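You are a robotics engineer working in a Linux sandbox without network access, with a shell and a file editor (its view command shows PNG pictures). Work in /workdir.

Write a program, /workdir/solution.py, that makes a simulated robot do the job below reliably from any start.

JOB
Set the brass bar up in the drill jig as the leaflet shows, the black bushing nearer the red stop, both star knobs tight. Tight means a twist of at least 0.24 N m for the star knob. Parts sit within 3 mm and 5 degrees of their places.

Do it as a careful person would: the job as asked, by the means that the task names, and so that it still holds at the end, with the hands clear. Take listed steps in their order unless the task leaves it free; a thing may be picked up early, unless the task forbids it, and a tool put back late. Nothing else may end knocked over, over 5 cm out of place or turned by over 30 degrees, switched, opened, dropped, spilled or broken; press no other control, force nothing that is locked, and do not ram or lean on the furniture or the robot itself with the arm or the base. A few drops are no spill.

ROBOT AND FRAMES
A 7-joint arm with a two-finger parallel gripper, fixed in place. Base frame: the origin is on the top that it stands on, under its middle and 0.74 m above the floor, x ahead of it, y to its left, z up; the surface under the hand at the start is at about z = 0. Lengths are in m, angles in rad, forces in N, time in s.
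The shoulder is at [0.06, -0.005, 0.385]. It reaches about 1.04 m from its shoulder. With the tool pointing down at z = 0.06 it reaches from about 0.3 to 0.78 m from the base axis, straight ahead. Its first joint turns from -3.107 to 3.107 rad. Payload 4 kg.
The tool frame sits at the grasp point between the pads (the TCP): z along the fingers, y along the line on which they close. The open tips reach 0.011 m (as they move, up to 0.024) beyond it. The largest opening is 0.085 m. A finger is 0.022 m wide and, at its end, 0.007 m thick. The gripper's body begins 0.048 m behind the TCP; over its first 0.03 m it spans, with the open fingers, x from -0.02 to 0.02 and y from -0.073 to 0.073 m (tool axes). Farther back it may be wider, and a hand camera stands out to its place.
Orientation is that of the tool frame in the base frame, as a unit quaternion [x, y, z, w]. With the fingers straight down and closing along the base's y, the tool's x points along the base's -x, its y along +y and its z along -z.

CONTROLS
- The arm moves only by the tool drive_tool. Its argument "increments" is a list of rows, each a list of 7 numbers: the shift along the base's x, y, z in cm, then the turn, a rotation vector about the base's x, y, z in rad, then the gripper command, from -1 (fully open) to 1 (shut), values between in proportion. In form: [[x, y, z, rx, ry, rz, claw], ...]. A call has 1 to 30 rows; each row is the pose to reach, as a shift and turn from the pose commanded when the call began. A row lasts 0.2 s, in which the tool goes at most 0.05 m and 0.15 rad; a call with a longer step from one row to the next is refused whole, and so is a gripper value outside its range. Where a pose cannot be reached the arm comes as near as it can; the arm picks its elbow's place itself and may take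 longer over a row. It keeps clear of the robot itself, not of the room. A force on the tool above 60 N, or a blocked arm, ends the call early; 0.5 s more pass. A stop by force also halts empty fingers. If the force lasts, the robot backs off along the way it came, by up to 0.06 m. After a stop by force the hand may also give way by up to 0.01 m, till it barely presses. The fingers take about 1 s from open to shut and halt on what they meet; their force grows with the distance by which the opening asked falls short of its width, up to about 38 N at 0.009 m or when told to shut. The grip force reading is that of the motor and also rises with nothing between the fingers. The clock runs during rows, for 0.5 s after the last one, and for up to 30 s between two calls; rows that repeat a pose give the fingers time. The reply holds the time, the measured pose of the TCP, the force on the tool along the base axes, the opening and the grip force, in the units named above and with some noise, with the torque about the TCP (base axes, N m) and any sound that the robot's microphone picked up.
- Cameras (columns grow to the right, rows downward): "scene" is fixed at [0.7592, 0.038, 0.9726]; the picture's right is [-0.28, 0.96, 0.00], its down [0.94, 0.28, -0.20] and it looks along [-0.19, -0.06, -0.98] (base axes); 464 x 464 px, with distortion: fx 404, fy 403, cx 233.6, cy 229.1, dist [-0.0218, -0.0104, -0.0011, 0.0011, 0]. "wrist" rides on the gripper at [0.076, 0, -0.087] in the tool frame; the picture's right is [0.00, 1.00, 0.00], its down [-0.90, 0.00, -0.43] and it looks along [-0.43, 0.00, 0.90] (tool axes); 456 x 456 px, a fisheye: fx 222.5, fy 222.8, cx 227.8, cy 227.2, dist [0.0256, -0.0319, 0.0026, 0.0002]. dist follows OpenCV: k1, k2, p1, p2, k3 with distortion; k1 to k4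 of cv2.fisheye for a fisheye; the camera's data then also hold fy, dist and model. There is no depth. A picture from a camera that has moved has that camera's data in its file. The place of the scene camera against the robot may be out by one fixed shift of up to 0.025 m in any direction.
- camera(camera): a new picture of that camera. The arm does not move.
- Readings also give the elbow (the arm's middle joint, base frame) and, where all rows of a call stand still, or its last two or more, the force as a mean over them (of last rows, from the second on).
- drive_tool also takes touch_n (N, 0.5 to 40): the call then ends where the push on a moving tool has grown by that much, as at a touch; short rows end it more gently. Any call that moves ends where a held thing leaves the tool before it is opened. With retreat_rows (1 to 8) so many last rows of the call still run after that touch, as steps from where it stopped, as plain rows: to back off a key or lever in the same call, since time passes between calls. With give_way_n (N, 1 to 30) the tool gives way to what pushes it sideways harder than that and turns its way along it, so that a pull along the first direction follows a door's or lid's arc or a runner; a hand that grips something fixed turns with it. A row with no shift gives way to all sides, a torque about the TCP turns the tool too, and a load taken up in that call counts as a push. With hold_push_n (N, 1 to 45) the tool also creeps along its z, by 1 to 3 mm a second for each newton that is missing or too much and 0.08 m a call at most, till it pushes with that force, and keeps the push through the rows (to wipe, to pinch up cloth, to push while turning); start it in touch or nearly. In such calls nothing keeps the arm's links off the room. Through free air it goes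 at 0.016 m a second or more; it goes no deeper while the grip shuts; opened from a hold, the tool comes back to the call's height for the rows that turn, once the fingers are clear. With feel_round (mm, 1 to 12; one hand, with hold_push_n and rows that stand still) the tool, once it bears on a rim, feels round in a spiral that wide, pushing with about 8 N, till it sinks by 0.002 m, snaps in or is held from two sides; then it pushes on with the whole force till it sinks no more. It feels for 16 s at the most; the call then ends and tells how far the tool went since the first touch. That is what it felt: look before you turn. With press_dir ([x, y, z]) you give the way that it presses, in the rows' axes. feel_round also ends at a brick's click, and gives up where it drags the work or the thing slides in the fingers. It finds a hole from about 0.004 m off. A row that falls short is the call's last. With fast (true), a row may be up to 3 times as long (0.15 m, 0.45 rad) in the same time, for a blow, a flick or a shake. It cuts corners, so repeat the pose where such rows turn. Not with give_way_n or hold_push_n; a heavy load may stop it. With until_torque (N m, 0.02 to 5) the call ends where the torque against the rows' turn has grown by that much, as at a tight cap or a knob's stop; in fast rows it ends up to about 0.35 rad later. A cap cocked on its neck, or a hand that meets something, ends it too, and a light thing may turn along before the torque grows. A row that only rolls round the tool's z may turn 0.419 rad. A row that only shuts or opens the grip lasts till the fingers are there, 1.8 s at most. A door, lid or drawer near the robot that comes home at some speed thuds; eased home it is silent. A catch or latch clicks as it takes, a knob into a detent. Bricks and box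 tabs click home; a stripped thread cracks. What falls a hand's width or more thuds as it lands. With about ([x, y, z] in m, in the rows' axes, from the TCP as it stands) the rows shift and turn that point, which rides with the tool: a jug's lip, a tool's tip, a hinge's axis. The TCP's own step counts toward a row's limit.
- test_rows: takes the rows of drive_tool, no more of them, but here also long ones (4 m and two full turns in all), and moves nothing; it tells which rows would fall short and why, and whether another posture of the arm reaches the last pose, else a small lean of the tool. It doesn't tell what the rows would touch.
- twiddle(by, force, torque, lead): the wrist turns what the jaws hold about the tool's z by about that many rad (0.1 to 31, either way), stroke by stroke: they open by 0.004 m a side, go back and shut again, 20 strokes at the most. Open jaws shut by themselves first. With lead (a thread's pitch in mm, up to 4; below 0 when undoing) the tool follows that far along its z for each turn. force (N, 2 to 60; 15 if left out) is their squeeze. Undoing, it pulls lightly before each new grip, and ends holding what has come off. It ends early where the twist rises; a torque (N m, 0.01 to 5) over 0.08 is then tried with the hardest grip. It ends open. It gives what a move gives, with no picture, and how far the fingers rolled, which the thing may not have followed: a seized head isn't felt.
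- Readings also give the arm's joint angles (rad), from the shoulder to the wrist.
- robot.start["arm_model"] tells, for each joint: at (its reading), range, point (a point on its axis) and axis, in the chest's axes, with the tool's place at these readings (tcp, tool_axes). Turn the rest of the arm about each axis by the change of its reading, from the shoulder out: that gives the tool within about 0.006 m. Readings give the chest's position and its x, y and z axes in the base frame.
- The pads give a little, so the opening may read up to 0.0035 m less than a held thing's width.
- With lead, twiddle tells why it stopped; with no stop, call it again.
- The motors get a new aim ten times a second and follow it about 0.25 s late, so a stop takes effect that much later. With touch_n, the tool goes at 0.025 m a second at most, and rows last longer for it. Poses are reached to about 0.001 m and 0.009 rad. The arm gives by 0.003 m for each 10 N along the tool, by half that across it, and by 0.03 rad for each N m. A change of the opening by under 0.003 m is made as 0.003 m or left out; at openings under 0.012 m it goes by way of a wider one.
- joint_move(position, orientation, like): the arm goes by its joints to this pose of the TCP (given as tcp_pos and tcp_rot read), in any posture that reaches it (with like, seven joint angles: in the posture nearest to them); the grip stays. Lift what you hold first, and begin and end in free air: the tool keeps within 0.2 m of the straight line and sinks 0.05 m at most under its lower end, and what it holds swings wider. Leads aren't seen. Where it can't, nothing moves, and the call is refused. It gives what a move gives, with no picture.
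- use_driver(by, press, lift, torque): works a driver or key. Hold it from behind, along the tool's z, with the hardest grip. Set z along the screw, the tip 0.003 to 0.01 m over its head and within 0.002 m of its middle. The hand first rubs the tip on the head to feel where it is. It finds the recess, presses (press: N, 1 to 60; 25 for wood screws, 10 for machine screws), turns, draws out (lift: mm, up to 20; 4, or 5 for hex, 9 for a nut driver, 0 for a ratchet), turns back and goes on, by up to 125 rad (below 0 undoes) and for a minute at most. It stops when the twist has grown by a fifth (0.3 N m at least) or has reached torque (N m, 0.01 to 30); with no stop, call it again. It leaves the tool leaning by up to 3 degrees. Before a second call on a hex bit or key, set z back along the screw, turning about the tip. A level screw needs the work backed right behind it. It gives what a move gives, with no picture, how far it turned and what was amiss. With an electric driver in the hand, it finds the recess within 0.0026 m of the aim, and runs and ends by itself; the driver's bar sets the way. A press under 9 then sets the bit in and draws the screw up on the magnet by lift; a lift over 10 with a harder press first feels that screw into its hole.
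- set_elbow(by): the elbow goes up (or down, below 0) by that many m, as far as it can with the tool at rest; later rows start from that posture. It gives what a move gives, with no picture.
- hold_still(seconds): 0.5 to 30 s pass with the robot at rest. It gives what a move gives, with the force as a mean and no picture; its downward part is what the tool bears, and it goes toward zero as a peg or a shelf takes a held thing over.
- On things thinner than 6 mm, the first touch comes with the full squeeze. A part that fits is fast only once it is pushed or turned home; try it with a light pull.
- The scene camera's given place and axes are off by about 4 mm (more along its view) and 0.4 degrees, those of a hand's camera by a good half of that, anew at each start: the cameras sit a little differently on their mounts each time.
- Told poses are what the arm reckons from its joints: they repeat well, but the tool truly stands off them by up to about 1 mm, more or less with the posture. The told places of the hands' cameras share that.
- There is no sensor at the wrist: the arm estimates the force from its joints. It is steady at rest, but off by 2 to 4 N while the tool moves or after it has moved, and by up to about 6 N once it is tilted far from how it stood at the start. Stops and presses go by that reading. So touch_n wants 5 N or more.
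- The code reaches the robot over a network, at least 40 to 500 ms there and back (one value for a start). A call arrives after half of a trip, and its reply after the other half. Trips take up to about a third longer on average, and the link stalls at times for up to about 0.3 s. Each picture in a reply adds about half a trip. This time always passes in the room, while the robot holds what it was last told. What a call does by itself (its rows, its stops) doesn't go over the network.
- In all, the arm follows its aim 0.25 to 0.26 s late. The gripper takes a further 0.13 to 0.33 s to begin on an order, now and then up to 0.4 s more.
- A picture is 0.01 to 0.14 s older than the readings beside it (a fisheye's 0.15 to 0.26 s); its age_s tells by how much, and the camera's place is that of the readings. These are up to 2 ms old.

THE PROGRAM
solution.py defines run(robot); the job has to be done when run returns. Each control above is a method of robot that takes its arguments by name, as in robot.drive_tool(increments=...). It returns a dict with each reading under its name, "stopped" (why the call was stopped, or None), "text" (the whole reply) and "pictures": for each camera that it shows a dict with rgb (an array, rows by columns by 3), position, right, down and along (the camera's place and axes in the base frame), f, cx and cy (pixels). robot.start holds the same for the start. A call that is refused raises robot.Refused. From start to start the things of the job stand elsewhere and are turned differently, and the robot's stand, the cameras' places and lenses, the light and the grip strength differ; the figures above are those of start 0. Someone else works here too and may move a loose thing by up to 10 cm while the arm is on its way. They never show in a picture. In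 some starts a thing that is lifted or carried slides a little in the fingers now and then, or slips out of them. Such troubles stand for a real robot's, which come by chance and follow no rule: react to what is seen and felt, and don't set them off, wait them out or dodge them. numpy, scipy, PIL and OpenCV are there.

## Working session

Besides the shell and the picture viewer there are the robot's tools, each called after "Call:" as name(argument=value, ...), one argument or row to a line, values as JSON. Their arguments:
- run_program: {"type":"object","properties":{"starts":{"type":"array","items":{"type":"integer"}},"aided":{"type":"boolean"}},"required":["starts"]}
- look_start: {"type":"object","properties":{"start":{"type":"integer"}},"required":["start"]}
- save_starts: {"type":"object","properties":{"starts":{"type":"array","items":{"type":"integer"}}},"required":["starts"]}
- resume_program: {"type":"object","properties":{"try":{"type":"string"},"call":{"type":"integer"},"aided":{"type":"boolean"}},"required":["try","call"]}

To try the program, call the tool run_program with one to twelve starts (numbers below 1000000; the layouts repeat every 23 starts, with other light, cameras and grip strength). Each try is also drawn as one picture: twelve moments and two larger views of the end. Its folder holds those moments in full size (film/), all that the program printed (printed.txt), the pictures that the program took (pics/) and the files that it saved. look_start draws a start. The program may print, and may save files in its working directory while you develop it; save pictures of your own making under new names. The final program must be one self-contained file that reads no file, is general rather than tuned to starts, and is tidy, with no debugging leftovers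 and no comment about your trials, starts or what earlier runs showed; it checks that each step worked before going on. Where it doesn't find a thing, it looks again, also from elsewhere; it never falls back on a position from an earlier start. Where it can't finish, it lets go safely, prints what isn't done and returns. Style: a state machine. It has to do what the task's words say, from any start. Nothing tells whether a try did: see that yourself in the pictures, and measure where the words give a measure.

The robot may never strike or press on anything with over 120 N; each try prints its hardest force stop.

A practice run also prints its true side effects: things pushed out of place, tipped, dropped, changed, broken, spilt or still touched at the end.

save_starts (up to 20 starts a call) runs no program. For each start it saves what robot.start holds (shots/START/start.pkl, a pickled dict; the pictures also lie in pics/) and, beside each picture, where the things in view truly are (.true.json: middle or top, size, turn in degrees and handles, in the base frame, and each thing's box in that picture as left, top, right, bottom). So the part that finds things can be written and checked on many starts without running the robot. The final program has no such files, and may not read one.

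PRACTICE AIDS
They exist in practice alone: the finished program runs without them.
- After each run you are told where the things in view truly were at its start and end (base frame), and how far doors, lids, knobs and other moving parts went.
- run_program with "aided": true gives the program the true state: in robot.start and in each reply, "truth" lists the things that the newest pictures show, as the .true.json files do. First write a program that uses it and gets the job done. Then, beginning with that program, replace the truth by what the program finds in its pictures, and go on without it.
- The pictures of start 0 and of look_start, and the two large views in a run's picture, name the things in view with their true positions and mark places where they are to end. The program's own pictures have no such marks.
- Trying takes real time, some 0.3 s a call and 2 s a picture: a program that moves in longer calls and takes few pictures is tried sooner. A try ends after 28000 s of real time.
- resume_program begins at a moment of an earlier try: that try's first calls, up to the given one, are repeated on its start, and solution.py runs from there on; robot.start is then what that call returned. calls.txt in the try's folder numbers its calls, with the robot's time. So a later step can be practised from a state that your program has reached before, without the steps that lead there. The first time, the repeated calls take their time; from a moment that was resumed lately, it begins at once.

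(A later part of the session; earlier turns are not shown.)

Call:
run_program(
  starts=[205,219,220,221,222,223,224,225,226,227,228,229],
)

```text
start 205: the program ran to its end; ended at 1565 s after 677 calls; force stops 0; side effects: none; picture: runs/033_start205/film.png
truly, at the start (base frame, m): vee block middle [0.359, -0.179, 0.021], turned 95.0 degrees; vee block middle [0.303, -0.132, 0.021], turned -171.0 degrees; stop pin middle [0.661, 0.294, 0.034], turned 45.0 degrees; brass bar middle [0.368, 0.131, 0.015], turned 171.0 degrees; bushing plate middle [0.607, 0.101, 0.011], turned 40.0 degrees; black drill bushing middle [0.853, 0.189, 0.011], turned 107.0 degrees; gold drill bushing middle [0.748, 0.293, 0.01], turned 136.0 degrees; star knob middle [0.698, 0.147, 0.019], turned 166.0 degrees; star knob middle [0.771, 0.172, 0.019], turned -166.0 degrees; jig base middle [0.441, -0.044, 0.045], turned 45.0 degrees; jig kit board middle [0.502, 0.078, 0.011], turned 45.0 degrees
truly, at the end (base frame, m): vee block middle [0.472, -0.013, 0.041], turned 45.0 degrees; vee block middle [0.408, -0.076, 0.041], turned 45.0 degrees; stop pin middle [0.488, 0.002, 0.04], turned -45.0 degrees; brass bar middle [0.44, -0.045, 0.054], turned -135.0 degrees; bushing plate middle [0.44, -0.045, 0.07], turned 44.0 degrees; black drill bushing middle [0.43, -0.055, 0.076], turned -93.0 degrees; gold drill bushing middle [0.451, -0.034, 0.076], turned -4.0 degrees; star knob middle [0.414, -0.018, 0.088], turned 76.0 degrees; star knob middle [0.467, -0.072, 0.088], turned 136.0 degrees; jig base middle [0.441, -0.045, 0.045], turned 45.0 degrees; jig kit board middle [0.502, 0.078, 0.011], turned 45.0 degrees; drill jig leaflet middle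 [0.284, 0.299, 0.133], turned 43.0 degrees
truly, parts that move: mower starter handle slides from 0 (shut) to 450 (open) mm: -0 at the start, -0 to -0 on the way, -0 at the end; mower bail turns from 0 (shut) to 36 (open) degrees: -0 at the start, -0 to -0 on the way, -0 at the end
The vee block by the red stop is in place.
The vee block by the pin is in place.
The stop pin is in place.
The brass bar is in place.
pick: the bushing plate is not seen where it was
There is no room to take the bushing plate.
There is no room to take the bushing plate.
The bushing plate is in place.
The black bushing is in place.
pick: found no way to the gold drill bushing
The gold bushing is in place.
The first star knob is in place.
The second star knob is in place.

start 219: the program ran to its end; ended at 1167 s after 594 calls; force stops 0; side effects: none; picture: runs/033_start219/film.png
truly, at the start (base frame, m): vee block middle [0.059, -0.264, 0.015], turned 70.0 degrees; vee block middle [0.114, -0.322, 0.021], turned 93.0 degrees; stop pin middle [0.675, -0.26, 0.034], turned 0.0 degrees; brass bar middle [0.517, -0.119, 0.01], turned 28.0 degrees; bushing plate middle [0.459, -0.422, 0.011], turned -59.0 degrees; black drill bushing middle [0.657, -0.408, 0.017], turned 67.0 degrees; gold drill bushing middle [0.626, -0.357, 0.017], turned -98.0 degrees; star knob middle [0.565, -0.405, 0.019], turned 150.0 degrees; star knob middle [0.573, -0.286, 0.019], turned 27.0 degrees; jig base middle [0.28, -0.343, 0.045], turned 0.0 degrees; jig kit board middle [0.41, -0.3, 0.011], turned 0.0 degrees
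truly, at the end (base frame, m): vee block middle [0.325, -0.344, 0.041], turned -1.0 degrees; vee block middle [0.234, -0.343, 0.041], turned -1.0 degrees; stop pin middle [0.346, -0.343, 0.04], turned -135.0 degrees; brass bar middle [0.279, -0.343, 0.054], turned -1.0 degrees; bushing plate middle [0.279, -0.343, 0.07], turned 180.0 degrees; black drill bushing middle [0.265, -0.343, 0.076], turned 22.0 degrees; gold drill bushing middle [0.294, -0.344, 0.076], turned -36.0 degrees; star knob middle [0.28, -0.305, 0.088], turned 28.0 degrees; star knob middle [0.279, -0.381, 0.088], turned 90.0 degrees; jig base middle [0.279, -0.343, 0.045], turned 0.0 degrees; jig kit board middle [0.41, -0.3, 0.011], turned 0.0 degrees; drill jig leaflet middle [0.408, 0.01, 0.133], turned 1.0 degrees
truly, parts that move: mower starter handle slides from 0 (shut) to 450 (open) mm: -0 at the start, -0 to -0 on the way, -0 at the end
The vee block by the red stop is in place.
align: the vee block does not come to rest over its seat
The vee block by the pin is in place.
The stop pin is in place.
The brass bar is in place.
The bushing plate is in place.
The black bushing is in place.
The gold bushing is in place.
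The first star knob is in place.
The second star knob is in place.

start 220: the program ran to its end; ended at 1199 s after 578 calls; force stops 0; side effects: none; picture: runs/033_start220/film.png
truly, at the start (base frame, m): vee block middle [0.051, -0.235, 0.015], turned 175.0 degrees; vee block middle [0.119, -0.437, 0.019], turned -70.0 degrees; stop pin middle [0.675, -0.26, 0.034], turned 0.0 degrees; brass bar middle [0.2, -0.204, 0.016], turned -100.0 degrees; bushing plate middle [0.472, -0.386, 0.011], turned 161.0 degrees; black drill bushing middle [0.618, -0.29, 0.017], turned -13.0 degrees; gold drill bushing middle [0.606, -0.548, 0.011], turned 44.0 degrees; star knob middle [0.546, -0.535, 0.013], turned -48.0 degrees; star knob middle [0.56, -0.341, 0.019], turned -162.0 degrees; drill jig leaflet middle [0.436, -0.023, 0.133], turned -1.0 degrees; jig kit board middle [0.41, -0.3, 0.011], turned 0.0 degrees; mower starter handle middle [0.456, 0.181, 0.029], slid to -0.0 (shut 0.0, open 0.45)
truly, at the end (base frame, m): vee block middle [0.235, -0.343, 0.041], turned 0.0 degrees; vee block middle [0.325, -0.344, 0.041], turned 0.0 degrees; stop pin middle [0.347, -0.344, 0.04], turned -106.0 degrees; brass bar middle [0.279, -0.344, 0.054], turned 0.0 degrees; bushing plate middle [0.28, -0.343, 0.07], turned 0.0 degrees; black drill bushing middle [0.265, -0.343, 0.076], turned -27.0 degrees; gold drill bushing middle [0.295, -0.343, 0.076], turned -74.0 degrees; star knob middle [0.28, -0.305, 0.088], turned -32.0 degrees; star knob middle [0.28, -0.381, 0.088], turned -146.0 degrees; jig base middle [0.28, -0.343, 0.045], turned 0.0 degrees; jig kit board middle [0.41, -0.3, 0.011], turned 0.0 degrees; drill jig leaflet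 middle [0.436, -0.023, 0.133], turned -1.0 degrees
truly, parts that move: mower starter handle slides from 0 (shut) to 450 (open) mm: -0 at the start, -0 to -0 on the way, -0 at the end
The vee block by the red stop is in place.
The vee block by the pin is in place.
The stop pin is in place.
The brass bar is in place.
The bushing plate is in place.
The black bushing is in place.
The gold bushing is in place.
The first star knob is in place.
The second star knob is in place.

start 221: the program ran to its end; ended at 1333 s after 627 calls; force stops 0; side effects: none; picture: runs/033_start221/film.png
truly, at the start (base frame, m): vee block middle [0.096, -0.311, 0.018], turned -11.0 degrees; vee block middle [0.066, -0.152, 0.015], turned 42.0 degrees; stop pin middle [0.675, -0.16, 0.034], turned 0.0 degrees; brass bar middle [0.564, -0.045, 0.01], turned -159.0 degrees; bushing plate middle [0.439, -0.455, 0.005], turned -29.0 degrees; black drill bushing middle [0.547, -0.277, 0.017], turned -123.0 degrees; gold drill bushing middle [0.614, -0.378, 0.011], turned -74.0 degrees; star knob middle [0.643, -0.258, 0.019], turned -103.0 degrees; star knob middle [0.552, -0.379, 0.013], turned -81.0 degrees; jig kit board middle [0.41, -0.2, 0.011], turned 0.0 degrees; jig base middle [0.28, -0.243, 0.045], turned 0.0 degrees
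truly, at the end (base frame, m): vee block middle [0.325, -0.244, 0.041], turned -1.0 degrees; vee block middle [0.235, -0.243, 0.041], turned -1.0 degrees; stop pin middle [0.347, -0.243, 0.04], turned -150.0 degrees; brass bar middle [0.279, -0.243, 0.054], turned 179.0 degrees; bushing plate middle [0.28, -0.243, 0.07], turned 180.0 degrees; black drill bushing middle [0.265, -0.244, 0.076], turned -137.0 degrees; gold drill bushing middle [0.295, -0.244, 0.076], turned 173.0 degrees; star knob middle [0.28, -0.281, 0.088], turned -146.0 degrees; star knob middle [0.28, -0.205, 0.088], turned 136.0 degrees; jig base middle [0.28, -0.243, 0.045], turned 0.0 degrees; jig kit board middle [0.41, -0.2, 0.011], turned 0.0 degrees; drill jig leaflet middle [0.363, 0.109, 0.133], turned 0.0 degrees
truly, parts that move: mower starter handle slides from 0 (shut) to 450 (open) mm: -0 at the start, -0 to -0 on the way, -0 at the end
The vee block by the red stop is in place.
The vee block by the pin is in place.
The stop pin is in place.
The brass bar is in place.
The bushing plate is in place.
The black bushing is in place.
lift: a move was stopped: stopped in row 5: the held thing left the tool; the commanded pose is now the measured one
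The gold bushing is in place.
The first star knob is in place.
The second star knob is in place.

start 222: the program ran to its end; ended at 1235 s after 616 calls; force stops 0; side effects: none; picture: runs/033_start222/film.png
truly, at the start (base frame, m): vee block middle [0.309, -0.167, 0.019], turned -19.0 degrees; vee block middle [0.395, -0.184, 0.021], turned 1.0 degrees; stop pin middle [0.661, 0.294, 0.034], turned 45.0 degrees; brass bar middle [0.499, 0.181, 0.016], turned -136.0 degrees; bushing plate middle [0.588, 0.07, 0.011], turned -79.0 degrees; black drill bushing middle [0.752, 0.303, 0.011], turned 38.0 degrees; gold drill bushing middle [0.616, 0.164, 0.017], turned -63.0 degrees; star knob middle [0.823, 0.207, 0.013], turned -26.0 degrees; star knob middle [0.786, 0.034, 0.013], turned -133.0 degrees; drill jig leaflet middle [0.285, 0.28, 0.133], turned 44.0 degrees; mower starter handle middle [0.194, 0.451, 0.029], slid to -0.0 (shut 0.0, open 0.45); jig kit board middle [0.502, 0.078, 0.011], turned 45.0 degrees
truly, at the end (base frame, m): vee block middle [0.471, -0.014, 0.041], turned 45.0 degrees; vee block middle [0.408, -0.077, 0.041], turned 45.0 degrees; stop pin middle [0.487, 0.002, 0.04], turned -45.0 degrees; brass bar middle [0.44, -0.045, 0.054], turned -135.0 degrees; bushing plate middle [0.439, -0.046, 0.07], turned -135.0 degrees; black drill bushing middle [0.428, -0.057, 0.076], turned -37.0 degrees; gold drill bushing middle [0.449, -0.035, 0.076], turned 68.0 degrees; star knob middle [0.466, -0.072, 0.088], turned -47.0 degrees; star knob middle [0.413, -0.018, 0.088], turned -164.0 degrees; jig base middle [0.439, -0.045, 0.045], turned 45.0 degrees; jig kit board middle [0.501, 0.077, 0.011],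 turned 45.0 degrees; drill jig leaflet middle [0.285, 0.28, 0.133], turned 44.0 degrees
truly, parts that move: mower starter handle slides from 0 (shut) to 450 (open) mm: -0 at the start, -0 to -0 on the way, -0 at the end
The vee block by the red stop is in place.
The vee block by the pin is in place.
The stop pin is in place.
The brass bar is in place.
The bushing plate is in place.
The black bushing is in place.
lift: a move was stopped: stopped in row 3: the held thing left the tool; the commanded pose is now the measured one
The gold bushing is in place.
The first star knob is in place.
The second star knob is in place.

start 223: the program ran to its end; ended at 1262 s after 616 calls; force stops 0; side effects: none; picture: runs/033_start223/film.png
truly, at the start (base frame, m): vee block middle [0.289, -0.143, 0.02], turned 19.0 degrees; vee block middle [0.226, -0.067, 0.021], turned 155.0 degrees; stop pin middle [0.59, 0.364, 0.034], turned 45.0 degrees; brass bar middle [0.37, 0.262, 0.016], turned -64.0 degrees; bushing plate middle [0.545, 0.073, 0.01], turned 29.0 degrees; black drill bushing middle [0.639, 0.144, 0.01], turned 45.0 degrees; gold drill bushing middle [0.669, 0.197, 0.011], turned -130.0 degrees; star knob middle [0.524, 0.222, 0.019], turned 64.0 degrees; star knob middle [0.656, 0.392, 0.013], turned 32.0 degrees; jig kit board middle [0.431, 0.149, 0.011], turned 45.0 degrees; jig base middle [0.37, 0.026, 0.045], turned 45.0 degrees; drill jig leaflet middle [0.235, 0.345, 0.133], turned 51.0 degrees
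truly, at the end (base frame, m): vee block middle [0.337, -0.005, 0.041], turned -135.0 degrees; vee block middle [0.4, 0.058, 0.041], turned -135.0 degrees; stop pin middle [0.416, 0.074, 0.04], turned -165.0 degrees; brass bar middle [0.369, 0.027, 0.054], turned 45.0 degrees; bushing plate middle [0.368, 0.026, 0.07], turned 45.0 degrees; black drill bushing middle [0.358, 0.016, 0.076], turned -33.0 degrees; gold drill bushing middle [0.378, 0.037, 0.076], turned 34.0 degrees; star knob middle [0.396, 0.0, 0.088], turned -102.0 degrees; star knob middle [0.342, 0.054, 0.088], turned -106.0 degrees; jig base middle [0.369, 0.027, 0.045], turned 45.0 degrees; jig kit board middle [0.431, 0.149, 0.011], turned 45.0 degrees; drill jig leaflet middle [0.235, 0.345, 0.133], turned 51.0 degrees
truly, parts that move: mower starter handle slides from 0 (shut) to 450 (open) mm: -0 at the start, -0 to -0 on the way, -0 at the end
The vee block by the red stop is in place.
The vee block by the pin is in place.
pick: the stop pin is not seen where it was
The stop pin is in place.
The brass bar is in place.
The bushing plate is in place.
The black bushing is in place.
The gold bushing is in place.
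The first star knob is in place.
The second star knob is in place.

start 224: the program ran to its end; ended at 1532 s after 760 calls; force stops 0; side effects: none; picture: runs/033_start224/film.png
truly, at the start (base frame, m): vee block middle [0.344, -0.185, 0.021], turned -132.0 degrees; vee block middle [0.27, -0.089, 0.021], turned 158.0 degrees; stop pin middle [0.626, 0.329, 0.034], turned 45.0 degrees; brass bar middle [0.339, 0.05, 0.016], turned -140.0 degrees; bushing plate middle [0.64, 0.084, 0.01], turned -156.0 degrees; black drill bushing middle [0.691, 0.215, 0.017], turned -69.0 degrees; gold drill bushing middle [0.689, 0.311, 0.017], turned -34.0 degrees; star knob middle [0.619, 0.2, 0.019], turned -173.0 degrees; star knob middle [0.799, 0.113, 0.013], turned 134.0 degrees; jig base middle [0.405, -0.009, 0.045], turned 45.0 degrees; jig kit board middle [0.467, 0.113, 0.011], turned 45.0 degrees
truly, at the end (base frame, m): vee block middle [0.373, -0.041, 0.041], turned -135.0 degrees; vee block middle [0.436, 0.022, 0.041], turned -135.0 degrees; stop pin middle [0.452, 0.038, 0.04], turned 45.0 degrees; brass bar middle [0.404, -0.01, 0.054], turned -135.0 degrees; bushing plate middle [0.404, -0.009, 0.07], turned -135.0 degrees; black drill bushing middle [0.393, -0.019, 0.076], turned -10.0 degrees; gold drill bushing middle [0.414, 0.002, 0.076], turned -35.0 degrees; star knob middle [0.431, -0.036, 0.088], turned -44.0 degrees; star knob middle [0.378, 0.018, 0.088], turned 76.0 degrees; jig base middle [0.405, -0.009, 0.045], turned 45.0 degrees; jig kit board middle [0.466, 0.113, 0.011], turned 45.0 degrees; drill jig leaflet middle [0.339, 0.394, 0.133], turned 41.0 degrees
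The vee block by the red stop is in place.
The vee block by the pin is in place.
carry: a move was stopped: the held thing left the tool; the commanded pose is now the measured one
The stop pin is in place.
carry: a move was stopped: the held thing left the tool; the commanded pose is now the measured one
carry: a move was stopped: the held thing left the tool; the commanded pose is now the measured one
carry: a move was stopped: the held thing left the tool; the commanded pose is now the measured one
The brass bar is in place.
carry: a move was stopped: the held thing left the tool; the commanded pose is now the measured one
The bushing plate is in place.
The black bushing is in place.
The gold bushing is in place.
The first star knob is in place.
The second star knob is in place.

start 225: the program ran to its end; ended at 1093 s after 556 calls; force stops 0; side effects: none; picture: runs/033_start225/film.png
truly, at the start (base frame, m): vee block middle [0.114, -0.284, 0.021], turned -5.0 degrees; vee block middle [0.026, -0.272, 0.015], turned 65.0 degrees; stop pin middle [0.675, -0.26, 0.034], turned 0.0 degrees; brass bar middle [0.335, -0.196, 0.016], turned 107.0 degrees; bushing plate middle [0.485, -0.391, 0.011], turned -171.0 degrees; black drill bushing middle [0.708, -0.41, 0.017], turned 155.0 degrees; gold drill bushing middle [0.64, -0.537, 0.011], turned -90.0 degrees; star knob middle [0.616, -0.362, 0.019], turned -116.0 degrees; star knob middle [0.56, -0.491, 0.013], turned 88.0 degrees; drill jig leaflet middle [0.429, -0.014, 0.133], turned -3.0 degrees; jig kit board middle [0.41, -0.3, 0.011], turned 0.0 degrees; jig base middle [0.28, -0.343, 0.045], turned 0.0 degrees
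truly, at the end (base frame, m): vee block middle [0.235, -0.343, 0.041], turned 0.0 degrees; vee block middle [0.324, -0.343, 0.041], turned 180.0 degrees; stop pin middle [0.346, -0.342, 0.04], turned -167.0 degrees; brass bar middle [0.279, -0.343, 0.054], turned 0.0 degrees; bushing plate middle [0.28, -0.343, 0.07], turned 0.0 degrees; black drill bushing middle [0.265, -0.343, 0.076], turned 91.0 degrees; gold drill bushing middle [0.295, -0.343, 0.076], turned 102.0 degrees; star knob middle [0.28, -0.381, 0.088], turned -88.0 degrees; star knob middle [0.28, -0.305, 0.088], turned 93.0 degrees; jig base middle [0.28, -0.343, 0.045], turned 0.0 degrees; jig kit board middle [0.41, -0.3, 0.011], turned 0.0 degrees; drill jig leaflet middle [0.429, -0.014, 0.133], turned -3.0 degrees
The vee block by the red stop is in place.
There is no room to take the vee block.
The vee block by the pin is in place.
The stop pin is in place.
The brass bar is in place.
The bushing plate is in place.
The black bushing is in place.
The gold bushing is in place.
The first star knob is in place.
The second star knob is in place.

start 226: the program ran to its end; ended at 1525 s after 760 calls; force stops 0; side effects: none; picture: runs/033_start226/film.png
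truly, at the start (base frame, m): vee block middle [0.048, -0.236, 0.015], turned 155.0 degrees; vee block middle [0.103, -0.487, 0.015], turned -54.0 degrees; stop pin middle [0.675, -0.26, 0.034], turned 0.0 degrees; brass bar middle [0.326, -0.189, 0.016], turned -65.0 degrees; bushing plate middle [0.456, -0.344, 0.011], turned 63.0 degrees; black drill bushing middle [0.637, -0.299, 0.017], turned -71.0 degrees; gold drill bushing middle [0.728, -0.484, 0.011], turned -38.0 degrees; star knob middle [0.545, -0.49, 0.013], turned 167.0 degrees; star knob middle [0.617, -0.358, 0.019], turned -26.0 degrees; drill jig leaflet middle [0.43, 0.0, 0.133], turned -3.0 degrees; jig kit board middle [0.41, -0.3, 0.011], turned 0.0 degrees
truly, at the end (base frame, m): vee block middle [0.235, -0.344, 0.041], turned 0.0 degrees; vee block middle [0.325, -0.344, 0.041], turned 0.0 degrees; stop pin middle [0.346, -0.344, 0.04], turned -165.0 degrees; brass bar middle [0.28, -0.344, 0.054], turned 0.0 degrees; bushing plate middle [0.28, -0.343, 0.07], turned 0.0 degrees; black drill bushing middle [0.265, -0.344, 0.076], turned -86.0 degrees; gold drill bushing middle [0.294, -0.343, 0.076], turned -173.0 degrees; star knob middle [0.28, -0.306, 0.088], turned 100.0 degrees; star knob middle [0.28, -0.382, 0.088], turned -34.0 degrees; jig base middle [0.28, -0.344, 0.045], turned 0.0 degrees; jig kit board middle [0.41, -0.301, 0.011], turned 0.0 degrees; drill jig leaflet middle [0.43, 0.0, 0.133], turned -3.0 degrees
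truly, parts that move: mower starter handle slides from 0 (shut) to 450 (open) mm: -0 at the start, -0 to -0 on the way, -0 at the end
The vee block by the red stop is in place.
carry: a move was stopped: the held thing left the tool; the commanded pose is now the measured one
There is no room to take the vee block.
There is no room to take the vee block.
carry: a move was stopped: the held thing left the tool; the commanded pose is now the measured one
carry: a move was stopped: the held thing left the tool; the commanded pose is now the measured one
The vee block by the pin is in place.
The stop pin is in place.
carry: a move was stopped: the held thing left the tool; the commanded pose is now the measured one
The brass bar is in place.
The bushing plate is in place.
The black bushing is in place.
The gold bushing is in place.
The first star knob is in place.
The second star knob is in place.

start 227: the program ran to its end; ended at 1320 s after 650 calls; force stops 0; side effects: none; picture: runs/033_start227/film.png
truly, at the start (base frame, m): vee block middle [0.214, 0.203, 0.015], turned -114.0 degrees; vee block middle [0.149, 0.086, 0.018], turned 139.0 degrees; stop pin middle [0.647, -0.237, 0.034], turned -45.0 degrees; brass bar middle [0.508, -0.049, 0.016], turned 113.0 degrees; bushing plate middle [0.314, -0.327, 0.005], turned 36.0 degrees; black drill bushing middle [0.532, -0.206, 0.017], turned 95.0 degrees; gold drill bushing middle [0.516, -0.257, 0.017], turned -10.0 degrees; star knob middle [0.626, -0.34, 0.013], turned 122.0 degrees; star knob middle [0.52, -0.404, 0.013], turned 145.0 degrees; drill jig leaflet middle [0.561, 0.179, 0.133], turned -38.0 degrees; jig kit board middle [0.431, -0.078, 0.011], turned -45.0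 degrees; jig base middle [0.309, -0.016, 0.045], turned -45.0 degrees; mower starter handle middle [0.804, 0.23, 0.029], slid to -0.0 (shut 0.0, open 0.45)
truly, at the end (base frame, m): vee block middle [0.277, 0.016, 0.041], turned 135.0 degrees; vee block middle [0.34, -0.048, 0.041], turned 135.0 degrees; stop pin middle [0.356, -0.063, 0.04], turned 44.0 degrees; brass bar middle [0.309, -0.016, 0.054], turned -45.0 degrees; bushing plate middle [0.309, -0.016, 0.07], turned 135.0 degrees; black drill bushing middle [0.299, -0.005, 0.076], turned 65.0 degrees; gold drill bushing middle [0.32, -0.027, 0.076], turned -101.0 degrees; star knob middle [0.282, -0.043, 0.088], turned -64.0 degrees; star knob middle [0.336, 0.011, 0.088], turned 156.0 degrees; jig base middle [0.309, -0.016, 0.045], turned -45.0 degrees; jig kit board middle [0.431, -0.077, 0.011], turned -45.0 degrees; drill jig leaflet middle [0.561, 0.179, 0.133], turned -38.0 degrees
truly, parts that move: mower starter handle slides from 0 (shut) to 450 (open) mm: -0 at the start, -0 to -0 on the way, -0 at the end
The vee block by the red stop is in place.
The vee block by the pin is in place.
The stop pin is in place.
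The brass bar is in place.
The bushing plate is in place.
The black bushing is in place.
The gold bushing is in place.
The first star knob is in place.
The second star knob is in place.

start 228: the program ran to its end; ended at 1611 s after 713 calls; force stops 0; side effects: none; picture: runs/033_start228/film.png
truly, at the start (base frame, m): vee block middle [0.359, -0.179, 0.021], turned 95.0 degrees; vee block middle [0.303, -0.132, 0.021], turned -171.0 degrees; stop pin middle [0.661, 0.294, 0.034], turned 45.0 degrees; brass bar middle [0.368, 0.131, 0.015], turned 171.0 degrees; bushing plate middle [0.607, 0.101, 0.011], turned 40.0 degrees; black drill bushing middle [0.853, 0.189, 0.011], turned 107.0 degrees; gold drill bushing middle [0.748, 0.293, 0.01], turned 136.0 degrees; star knob middle [0.698, 0.147, 0.019], turned 166.0 degrees; star knob middle [0.771, 0.172, 0.019], turned -166.0 degrees; jig base middle [0.441, -0.044, 0.045], turned 45.0 degrees; jig kit board middle [0.502, 0.078, 0.011], turned 45.0 degrees; drill jig leaflet middle [0.284, 0.299, 0.133], turned 43.0 degrees
truly, at the end (base frame, m): vee block middle [0.471, -0.012, 0.041], turned 45.0 degrees; vee block middle [0.407, -0.075, 0.041], turned -135.0 degrees; stop pin middle [0.487, 0.003, 0.04], turned -26.0 degrees; brass bar middle [0.439, -0.044, 0.054], turned -135.0 degrees; bushing plate middle [0.439, -0.043, 0.07], turned -135.0 degrees; black drill bushing middle [0.428, -0.054, 0.076], turned -99.0 degrees; gold drill bushing middle [0.45, -0.033, 0.076], turned -79.0 degrees; star knob middle [0.413, -0.017, 0.088], turned 75.0 degrees; star knob middle [0.466, -0.071, 0.088], turned 135.0 degrees; jig base middle [0.439, -0.044, 0.045],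 turned 45.0 degrees; jig kit board middle [0.501, 0.078, 0.011], turned 45.0 degrees; drill jig leaflet middle [0.283, 0.299, 0.133], turned 43.0 degrees
truly, parts that move: mower starter handle slides from 0 (shut) to 450 (open) mm: -0 at the start, -0 to -0 on the way, -0 at the end; mower bail turns from 0 (shut) to 36 (open) degrees: -0 at the start, -0 to -0 on the way, -0 at the end
lift: a move was stopped: stopped in row 3: the held thing left the tool; the commanded pose is now the measured one
The vee block by the red stop is in place.
The vee block by the pin is in place.
The stop pin is in place.
lift: a move was stopped: stopped in row 5: the held thing left the tool; the commanded pose is now the measured one
carry: a move was stopped: the held thing left the tool; the commanded pose is now the measured one
The brass bar is in place.
The bushing plate is in place.
carry: a move was stopped: the held thing left the tool; the commanded pose is now the measured one
The black bushing is in place.
The gold bushing is in place.
The first star knob is in place.
The second star knob is in place.

start 229: the program ran to its end; ended at 1355 s after 633 calls; force stops 0; side effects: none; picture: runs/033_start229/film.png
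truly, at the start (base frame, m): vee block middle [0.26, -0.127, 0.018], turned 50.0 degrees; vee block middle [0.167, -0.099, 0.015], turned 25.0 degrees; stop pin middle [0.626, 0.329, 0.034], turned 45.0 degrees; brass bar middle [0.307, 0.125, 0.016], turned -62.0 degrees; bushing plate middle [0.559, 0.032, 0.011], turned -129.0 degrees; black drill bushing middle [0.806, 0.149, 0.011], turned -168.0 degrees; gold drill bushing middle [0.612, 0.159, 0.017], turned -177.0 degrees; star knob middle [0.664, 0.087, 0.016], turned 38.0 degrees; star knob middle [0.738, 0.146, 0.013], turned 173.0 degrees; jig base middle [0.405, -0.009, 0.045], turned 45.0 degrees; jig kit board middle [0.467, 0.113, 0.011], turned 45.0 degrees
truly, at the end (base frame, m): vee block middle [0.437, 0.023, 0.041], turned 45.0 degrees; vee block middle [0.373, -0.041, 0.041], turned 45.0 degrees; stop pin middle [0.453, 0.038, 0.04], turned -30.0 degrees; brass bar middle [0.405, -0.009, 0.054], turned 45.0 degrees; bushing plate middle [0.405, -0.009, 0.07], turned 44.0 degrees; black drill bushing middle [0.395, -0.019, 0.076], turned 146.0 degrees; gold drill bushing middle [0.416, 0.002, 0.076], turned -102.0 degrees; star knob middle [0.432, -0.036, 0.088], turned 9.0 degrees; star knob middle [0.378, 0.018, 0.088], turned 139.0 degrees; jig base middle [0.405, -0.009, 0.045], turned 45.0 degrees; jig kit board middle [0.467, 0.113, 0.011], turned 45.0 degrees; drill jig leaflet middle [0.253, 0.327, 0.133], turned 48.0 degrees
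truly, parts that move: mower starter handle slides from 0 (shut) to 450 (open) mm: -0 at the start, -0 to -0 on the way, -0 at the end
The vee block by the red stop is in place.
carry: a move was stopped: the held thing left the tool; the commanded pose is now the measured one
The vee block by the pin is in place.
The stop pin is in place.
The brass bar is in place.
The bushing plate is in place.
The black bushing is in place.
The gold bushing is in place.
The first star knob is in place.
The second star knob is in place.
```

```bash
cd /workdir && ls runs/033_start228 runs/033_start228/film; grep -rl "truly" runs/033_start228 | head; cmp solution.py final.py && echo same
```

```text
runs/033_start228:
calls.txt
film
film.png
pics
printed.txt
solution.py

runs/033_start228/film:
00_0s.png
01_45s.png
02_90s.png
03_172s.png
04_248s.png
05_346s.png
06_561s.png
07_776s.png
08_1011s.png
09_1184s.png
10_1391s.png
11_1611s.png
same
```

View /workdir/runs/033_start228/film.png

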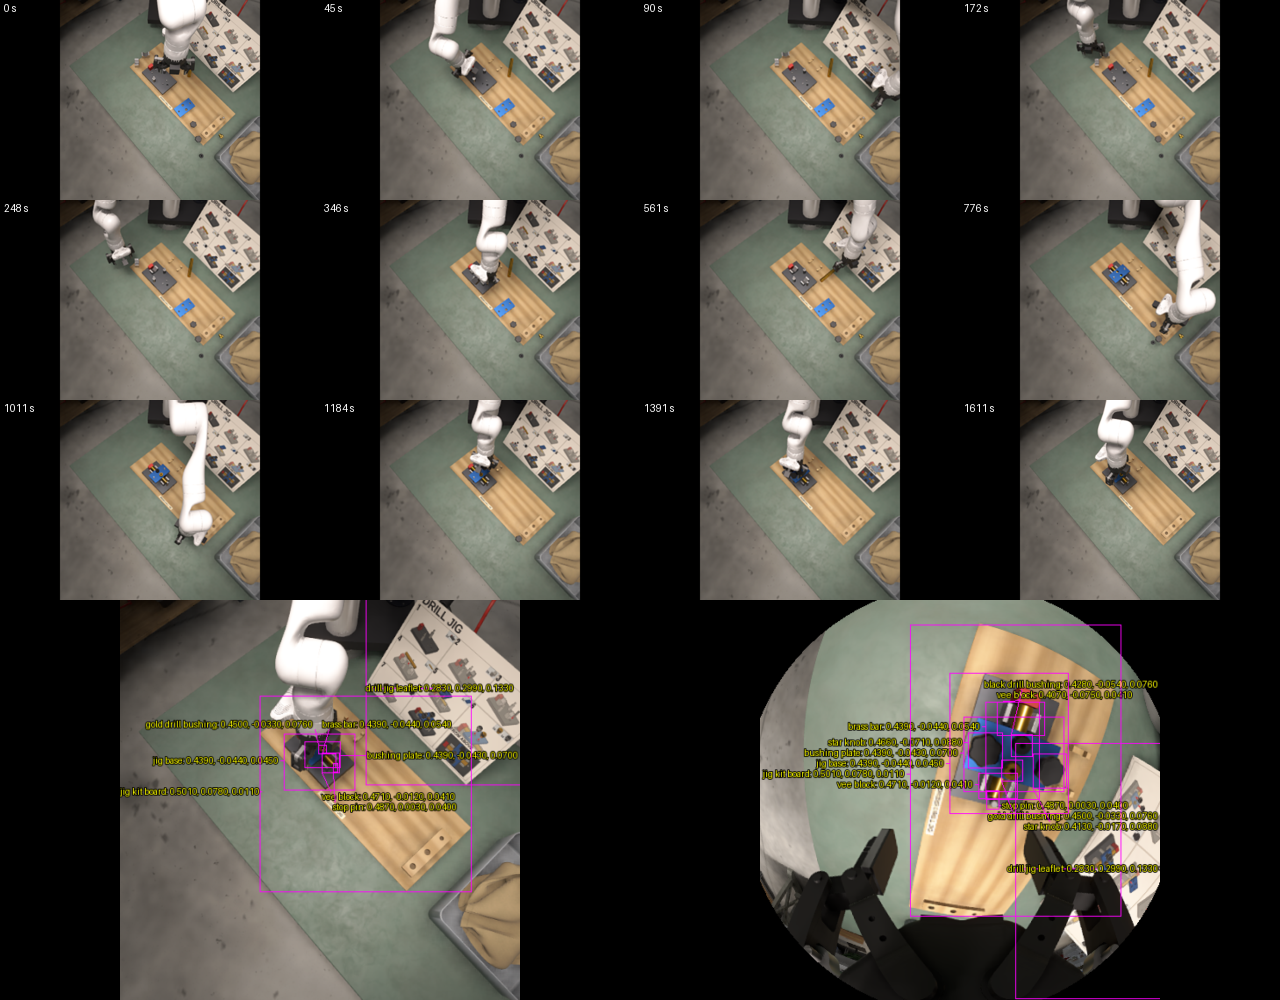

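```bash
cd /workdir && cat > chk.py <<'EOF'
import numpy as np
# jig x y yaw | vee vee pin bar plate black gold knob knob (mm), as told after the run
E={205:(441,-45,45,[(472,-13),(408,-76),(488,2),(440,-45),(440,-45),(430,-55),(451,-34),(414,-18),(467,-72)]),
219:(279,-343,0,[(325,-344),(234,-343),(346,-343),(279,-343),(279,-343),(265,-343),(294,-344),(280,-305),(279,-381)]),
220:(280,-343,0,[(235,-343),(325,-344),(347,-344),(279,-344),(280,-343),(265,-343),(295,-343),(280,-305),(280,-381)]),
221:(280,-243,0,[(325,-244),(235,-243),(347,-243),(279,-243),(280,-243),(265,-244),(295,-244),(280,-281),(280,-205)]),
222:(439,-45,45,[(471,-14),(408,-77),(487,2),(440,-45),(439,-46),(428,-57),(449,-35),(466,-72),(413,-18)]),
223:(369,27,45,[(337,-5),(400,58),(416,74),(369,27),(368,26),(358,16),(378,37),(396,0),(342,54)]),
224:(405,-9,45,[(373,-41),(436,22),(452,38),(404,-10),(404,-9),(393,-19),(414,2),(431,-36),(378,18)]),
225:(280,-343,0,[(235,-343),(324,-343),(346,-342),(279,-343),(280,-343),(265,-343),(295,-343),(280,-381),(280,-305)]),
226:(280,-344,0,[(235,-344),(325,-344),(346,-344),(280,-344),(280,-343),(265,-344),(294,-343),(280,-306),(280,-382)]),
227:(309,-16,-45,[(277,16),(340,-48),(356,-63),(309,-16),(309,-16),(299,-5),(320,-27),(282,-43),(336,11)]),
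228:(439,-44,45,[(471,-12),(407,-75),(487,3),(439,-44),(439,-43),(428,-54),(450,-33),(413,-17),(466,-71)]),
229:(405,-9,45,[(437,23),(373,-41),(453,38),(405,-9),(405,-9),(395,-19),(416,2),(432,-36),(378,18)])}
W=[[(-45,0),(45,0)]]*2+[[(66.6,0)],[(0,0)],[(0,0)],[(-15,0)],[(15,0)]]+[[(0,38),(0,-38)]]*2
for s,(x,y,a,P) in E.items():
    c,n=np.cos(np.radians(a)),np.sin(np.radians(a)); L=(np.array(P)-(x,y))@np.array([[c,-n],[n,c]])
    print(s,[round(float(min(np.linalg.norm(l-w) for w in np.array(ws))),1) for l,ws in zip(L,W)])
EOF
python chk.py; cat src/30_vision.py | head -5 >/dev/null; grep -n "start [0-9]\|trial\|earlier run\|debug\|TODO" solution.py; for r in runs/033_start*; do echo $r $(grep -c "left the tool\|slipped" $r/printed.txt); done
```

```text
205 [0.8, 1.4, 0.1, 1.0, 1.0, 0.7, 0.7, 0.2, 0.9]
219 [1.4, 0.0, 0.4, 0.0, 0.0, 1.0, 1.0, 1.0, 0.0]
220 [0.0, 1.0, 1.1, 1.4, 0.0, 0.0, 0.0, 0.0, 0.0]
221 [1.0, 0.0, 0.4, 1.0, 0.0, 1.0, 1.0, 0.0, 0.0]
222 [0.8, 0.8, 0.9, 1.0, 1.0, 1.4, 0.9, 0.2, 0.9]
223 [0.3, 1.2, 0.1, 0.0, 1.4, 0.6, 1.7, 0.2, 0.2]
224 [0.3, 1.2, 0.1, 1.4, 1.0, 1.5, 1.7, 0.9, 0.2]
225 [0.0, 1.0, 1.2, 1.0, 0.0, 0.0, 0.0, 0.0, 0.0]
226 [0.0, 0.0, 0.6, 0.0, 1.0, 0.0, 1.4, 0.0, 0.0]
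227 [0.3, 0.8, 0.1, 0.0, 0.0, 0.7, 0.6, 0.2, 0.2]
228 [0.3, 0.8, 0.9, 0.0, 1.0, 0.7, 0.6, 0.9, 0.2]
229 [0.3, 0.3, 0.9, 0.0, 0.0, 0.9, 0.6, 0.2, 0.2]
runs/033_start205 0
runs/033_start219 0
runs/033_start220 0
runs/033_start221 1
runs/033_start222 1
runs/033_start223 0
runs/033_start224 5
runs/033_start225 0
runs/033_start226 4
runs/033_start227 0
runs/033_start228 4
runs/033_start229 1
```

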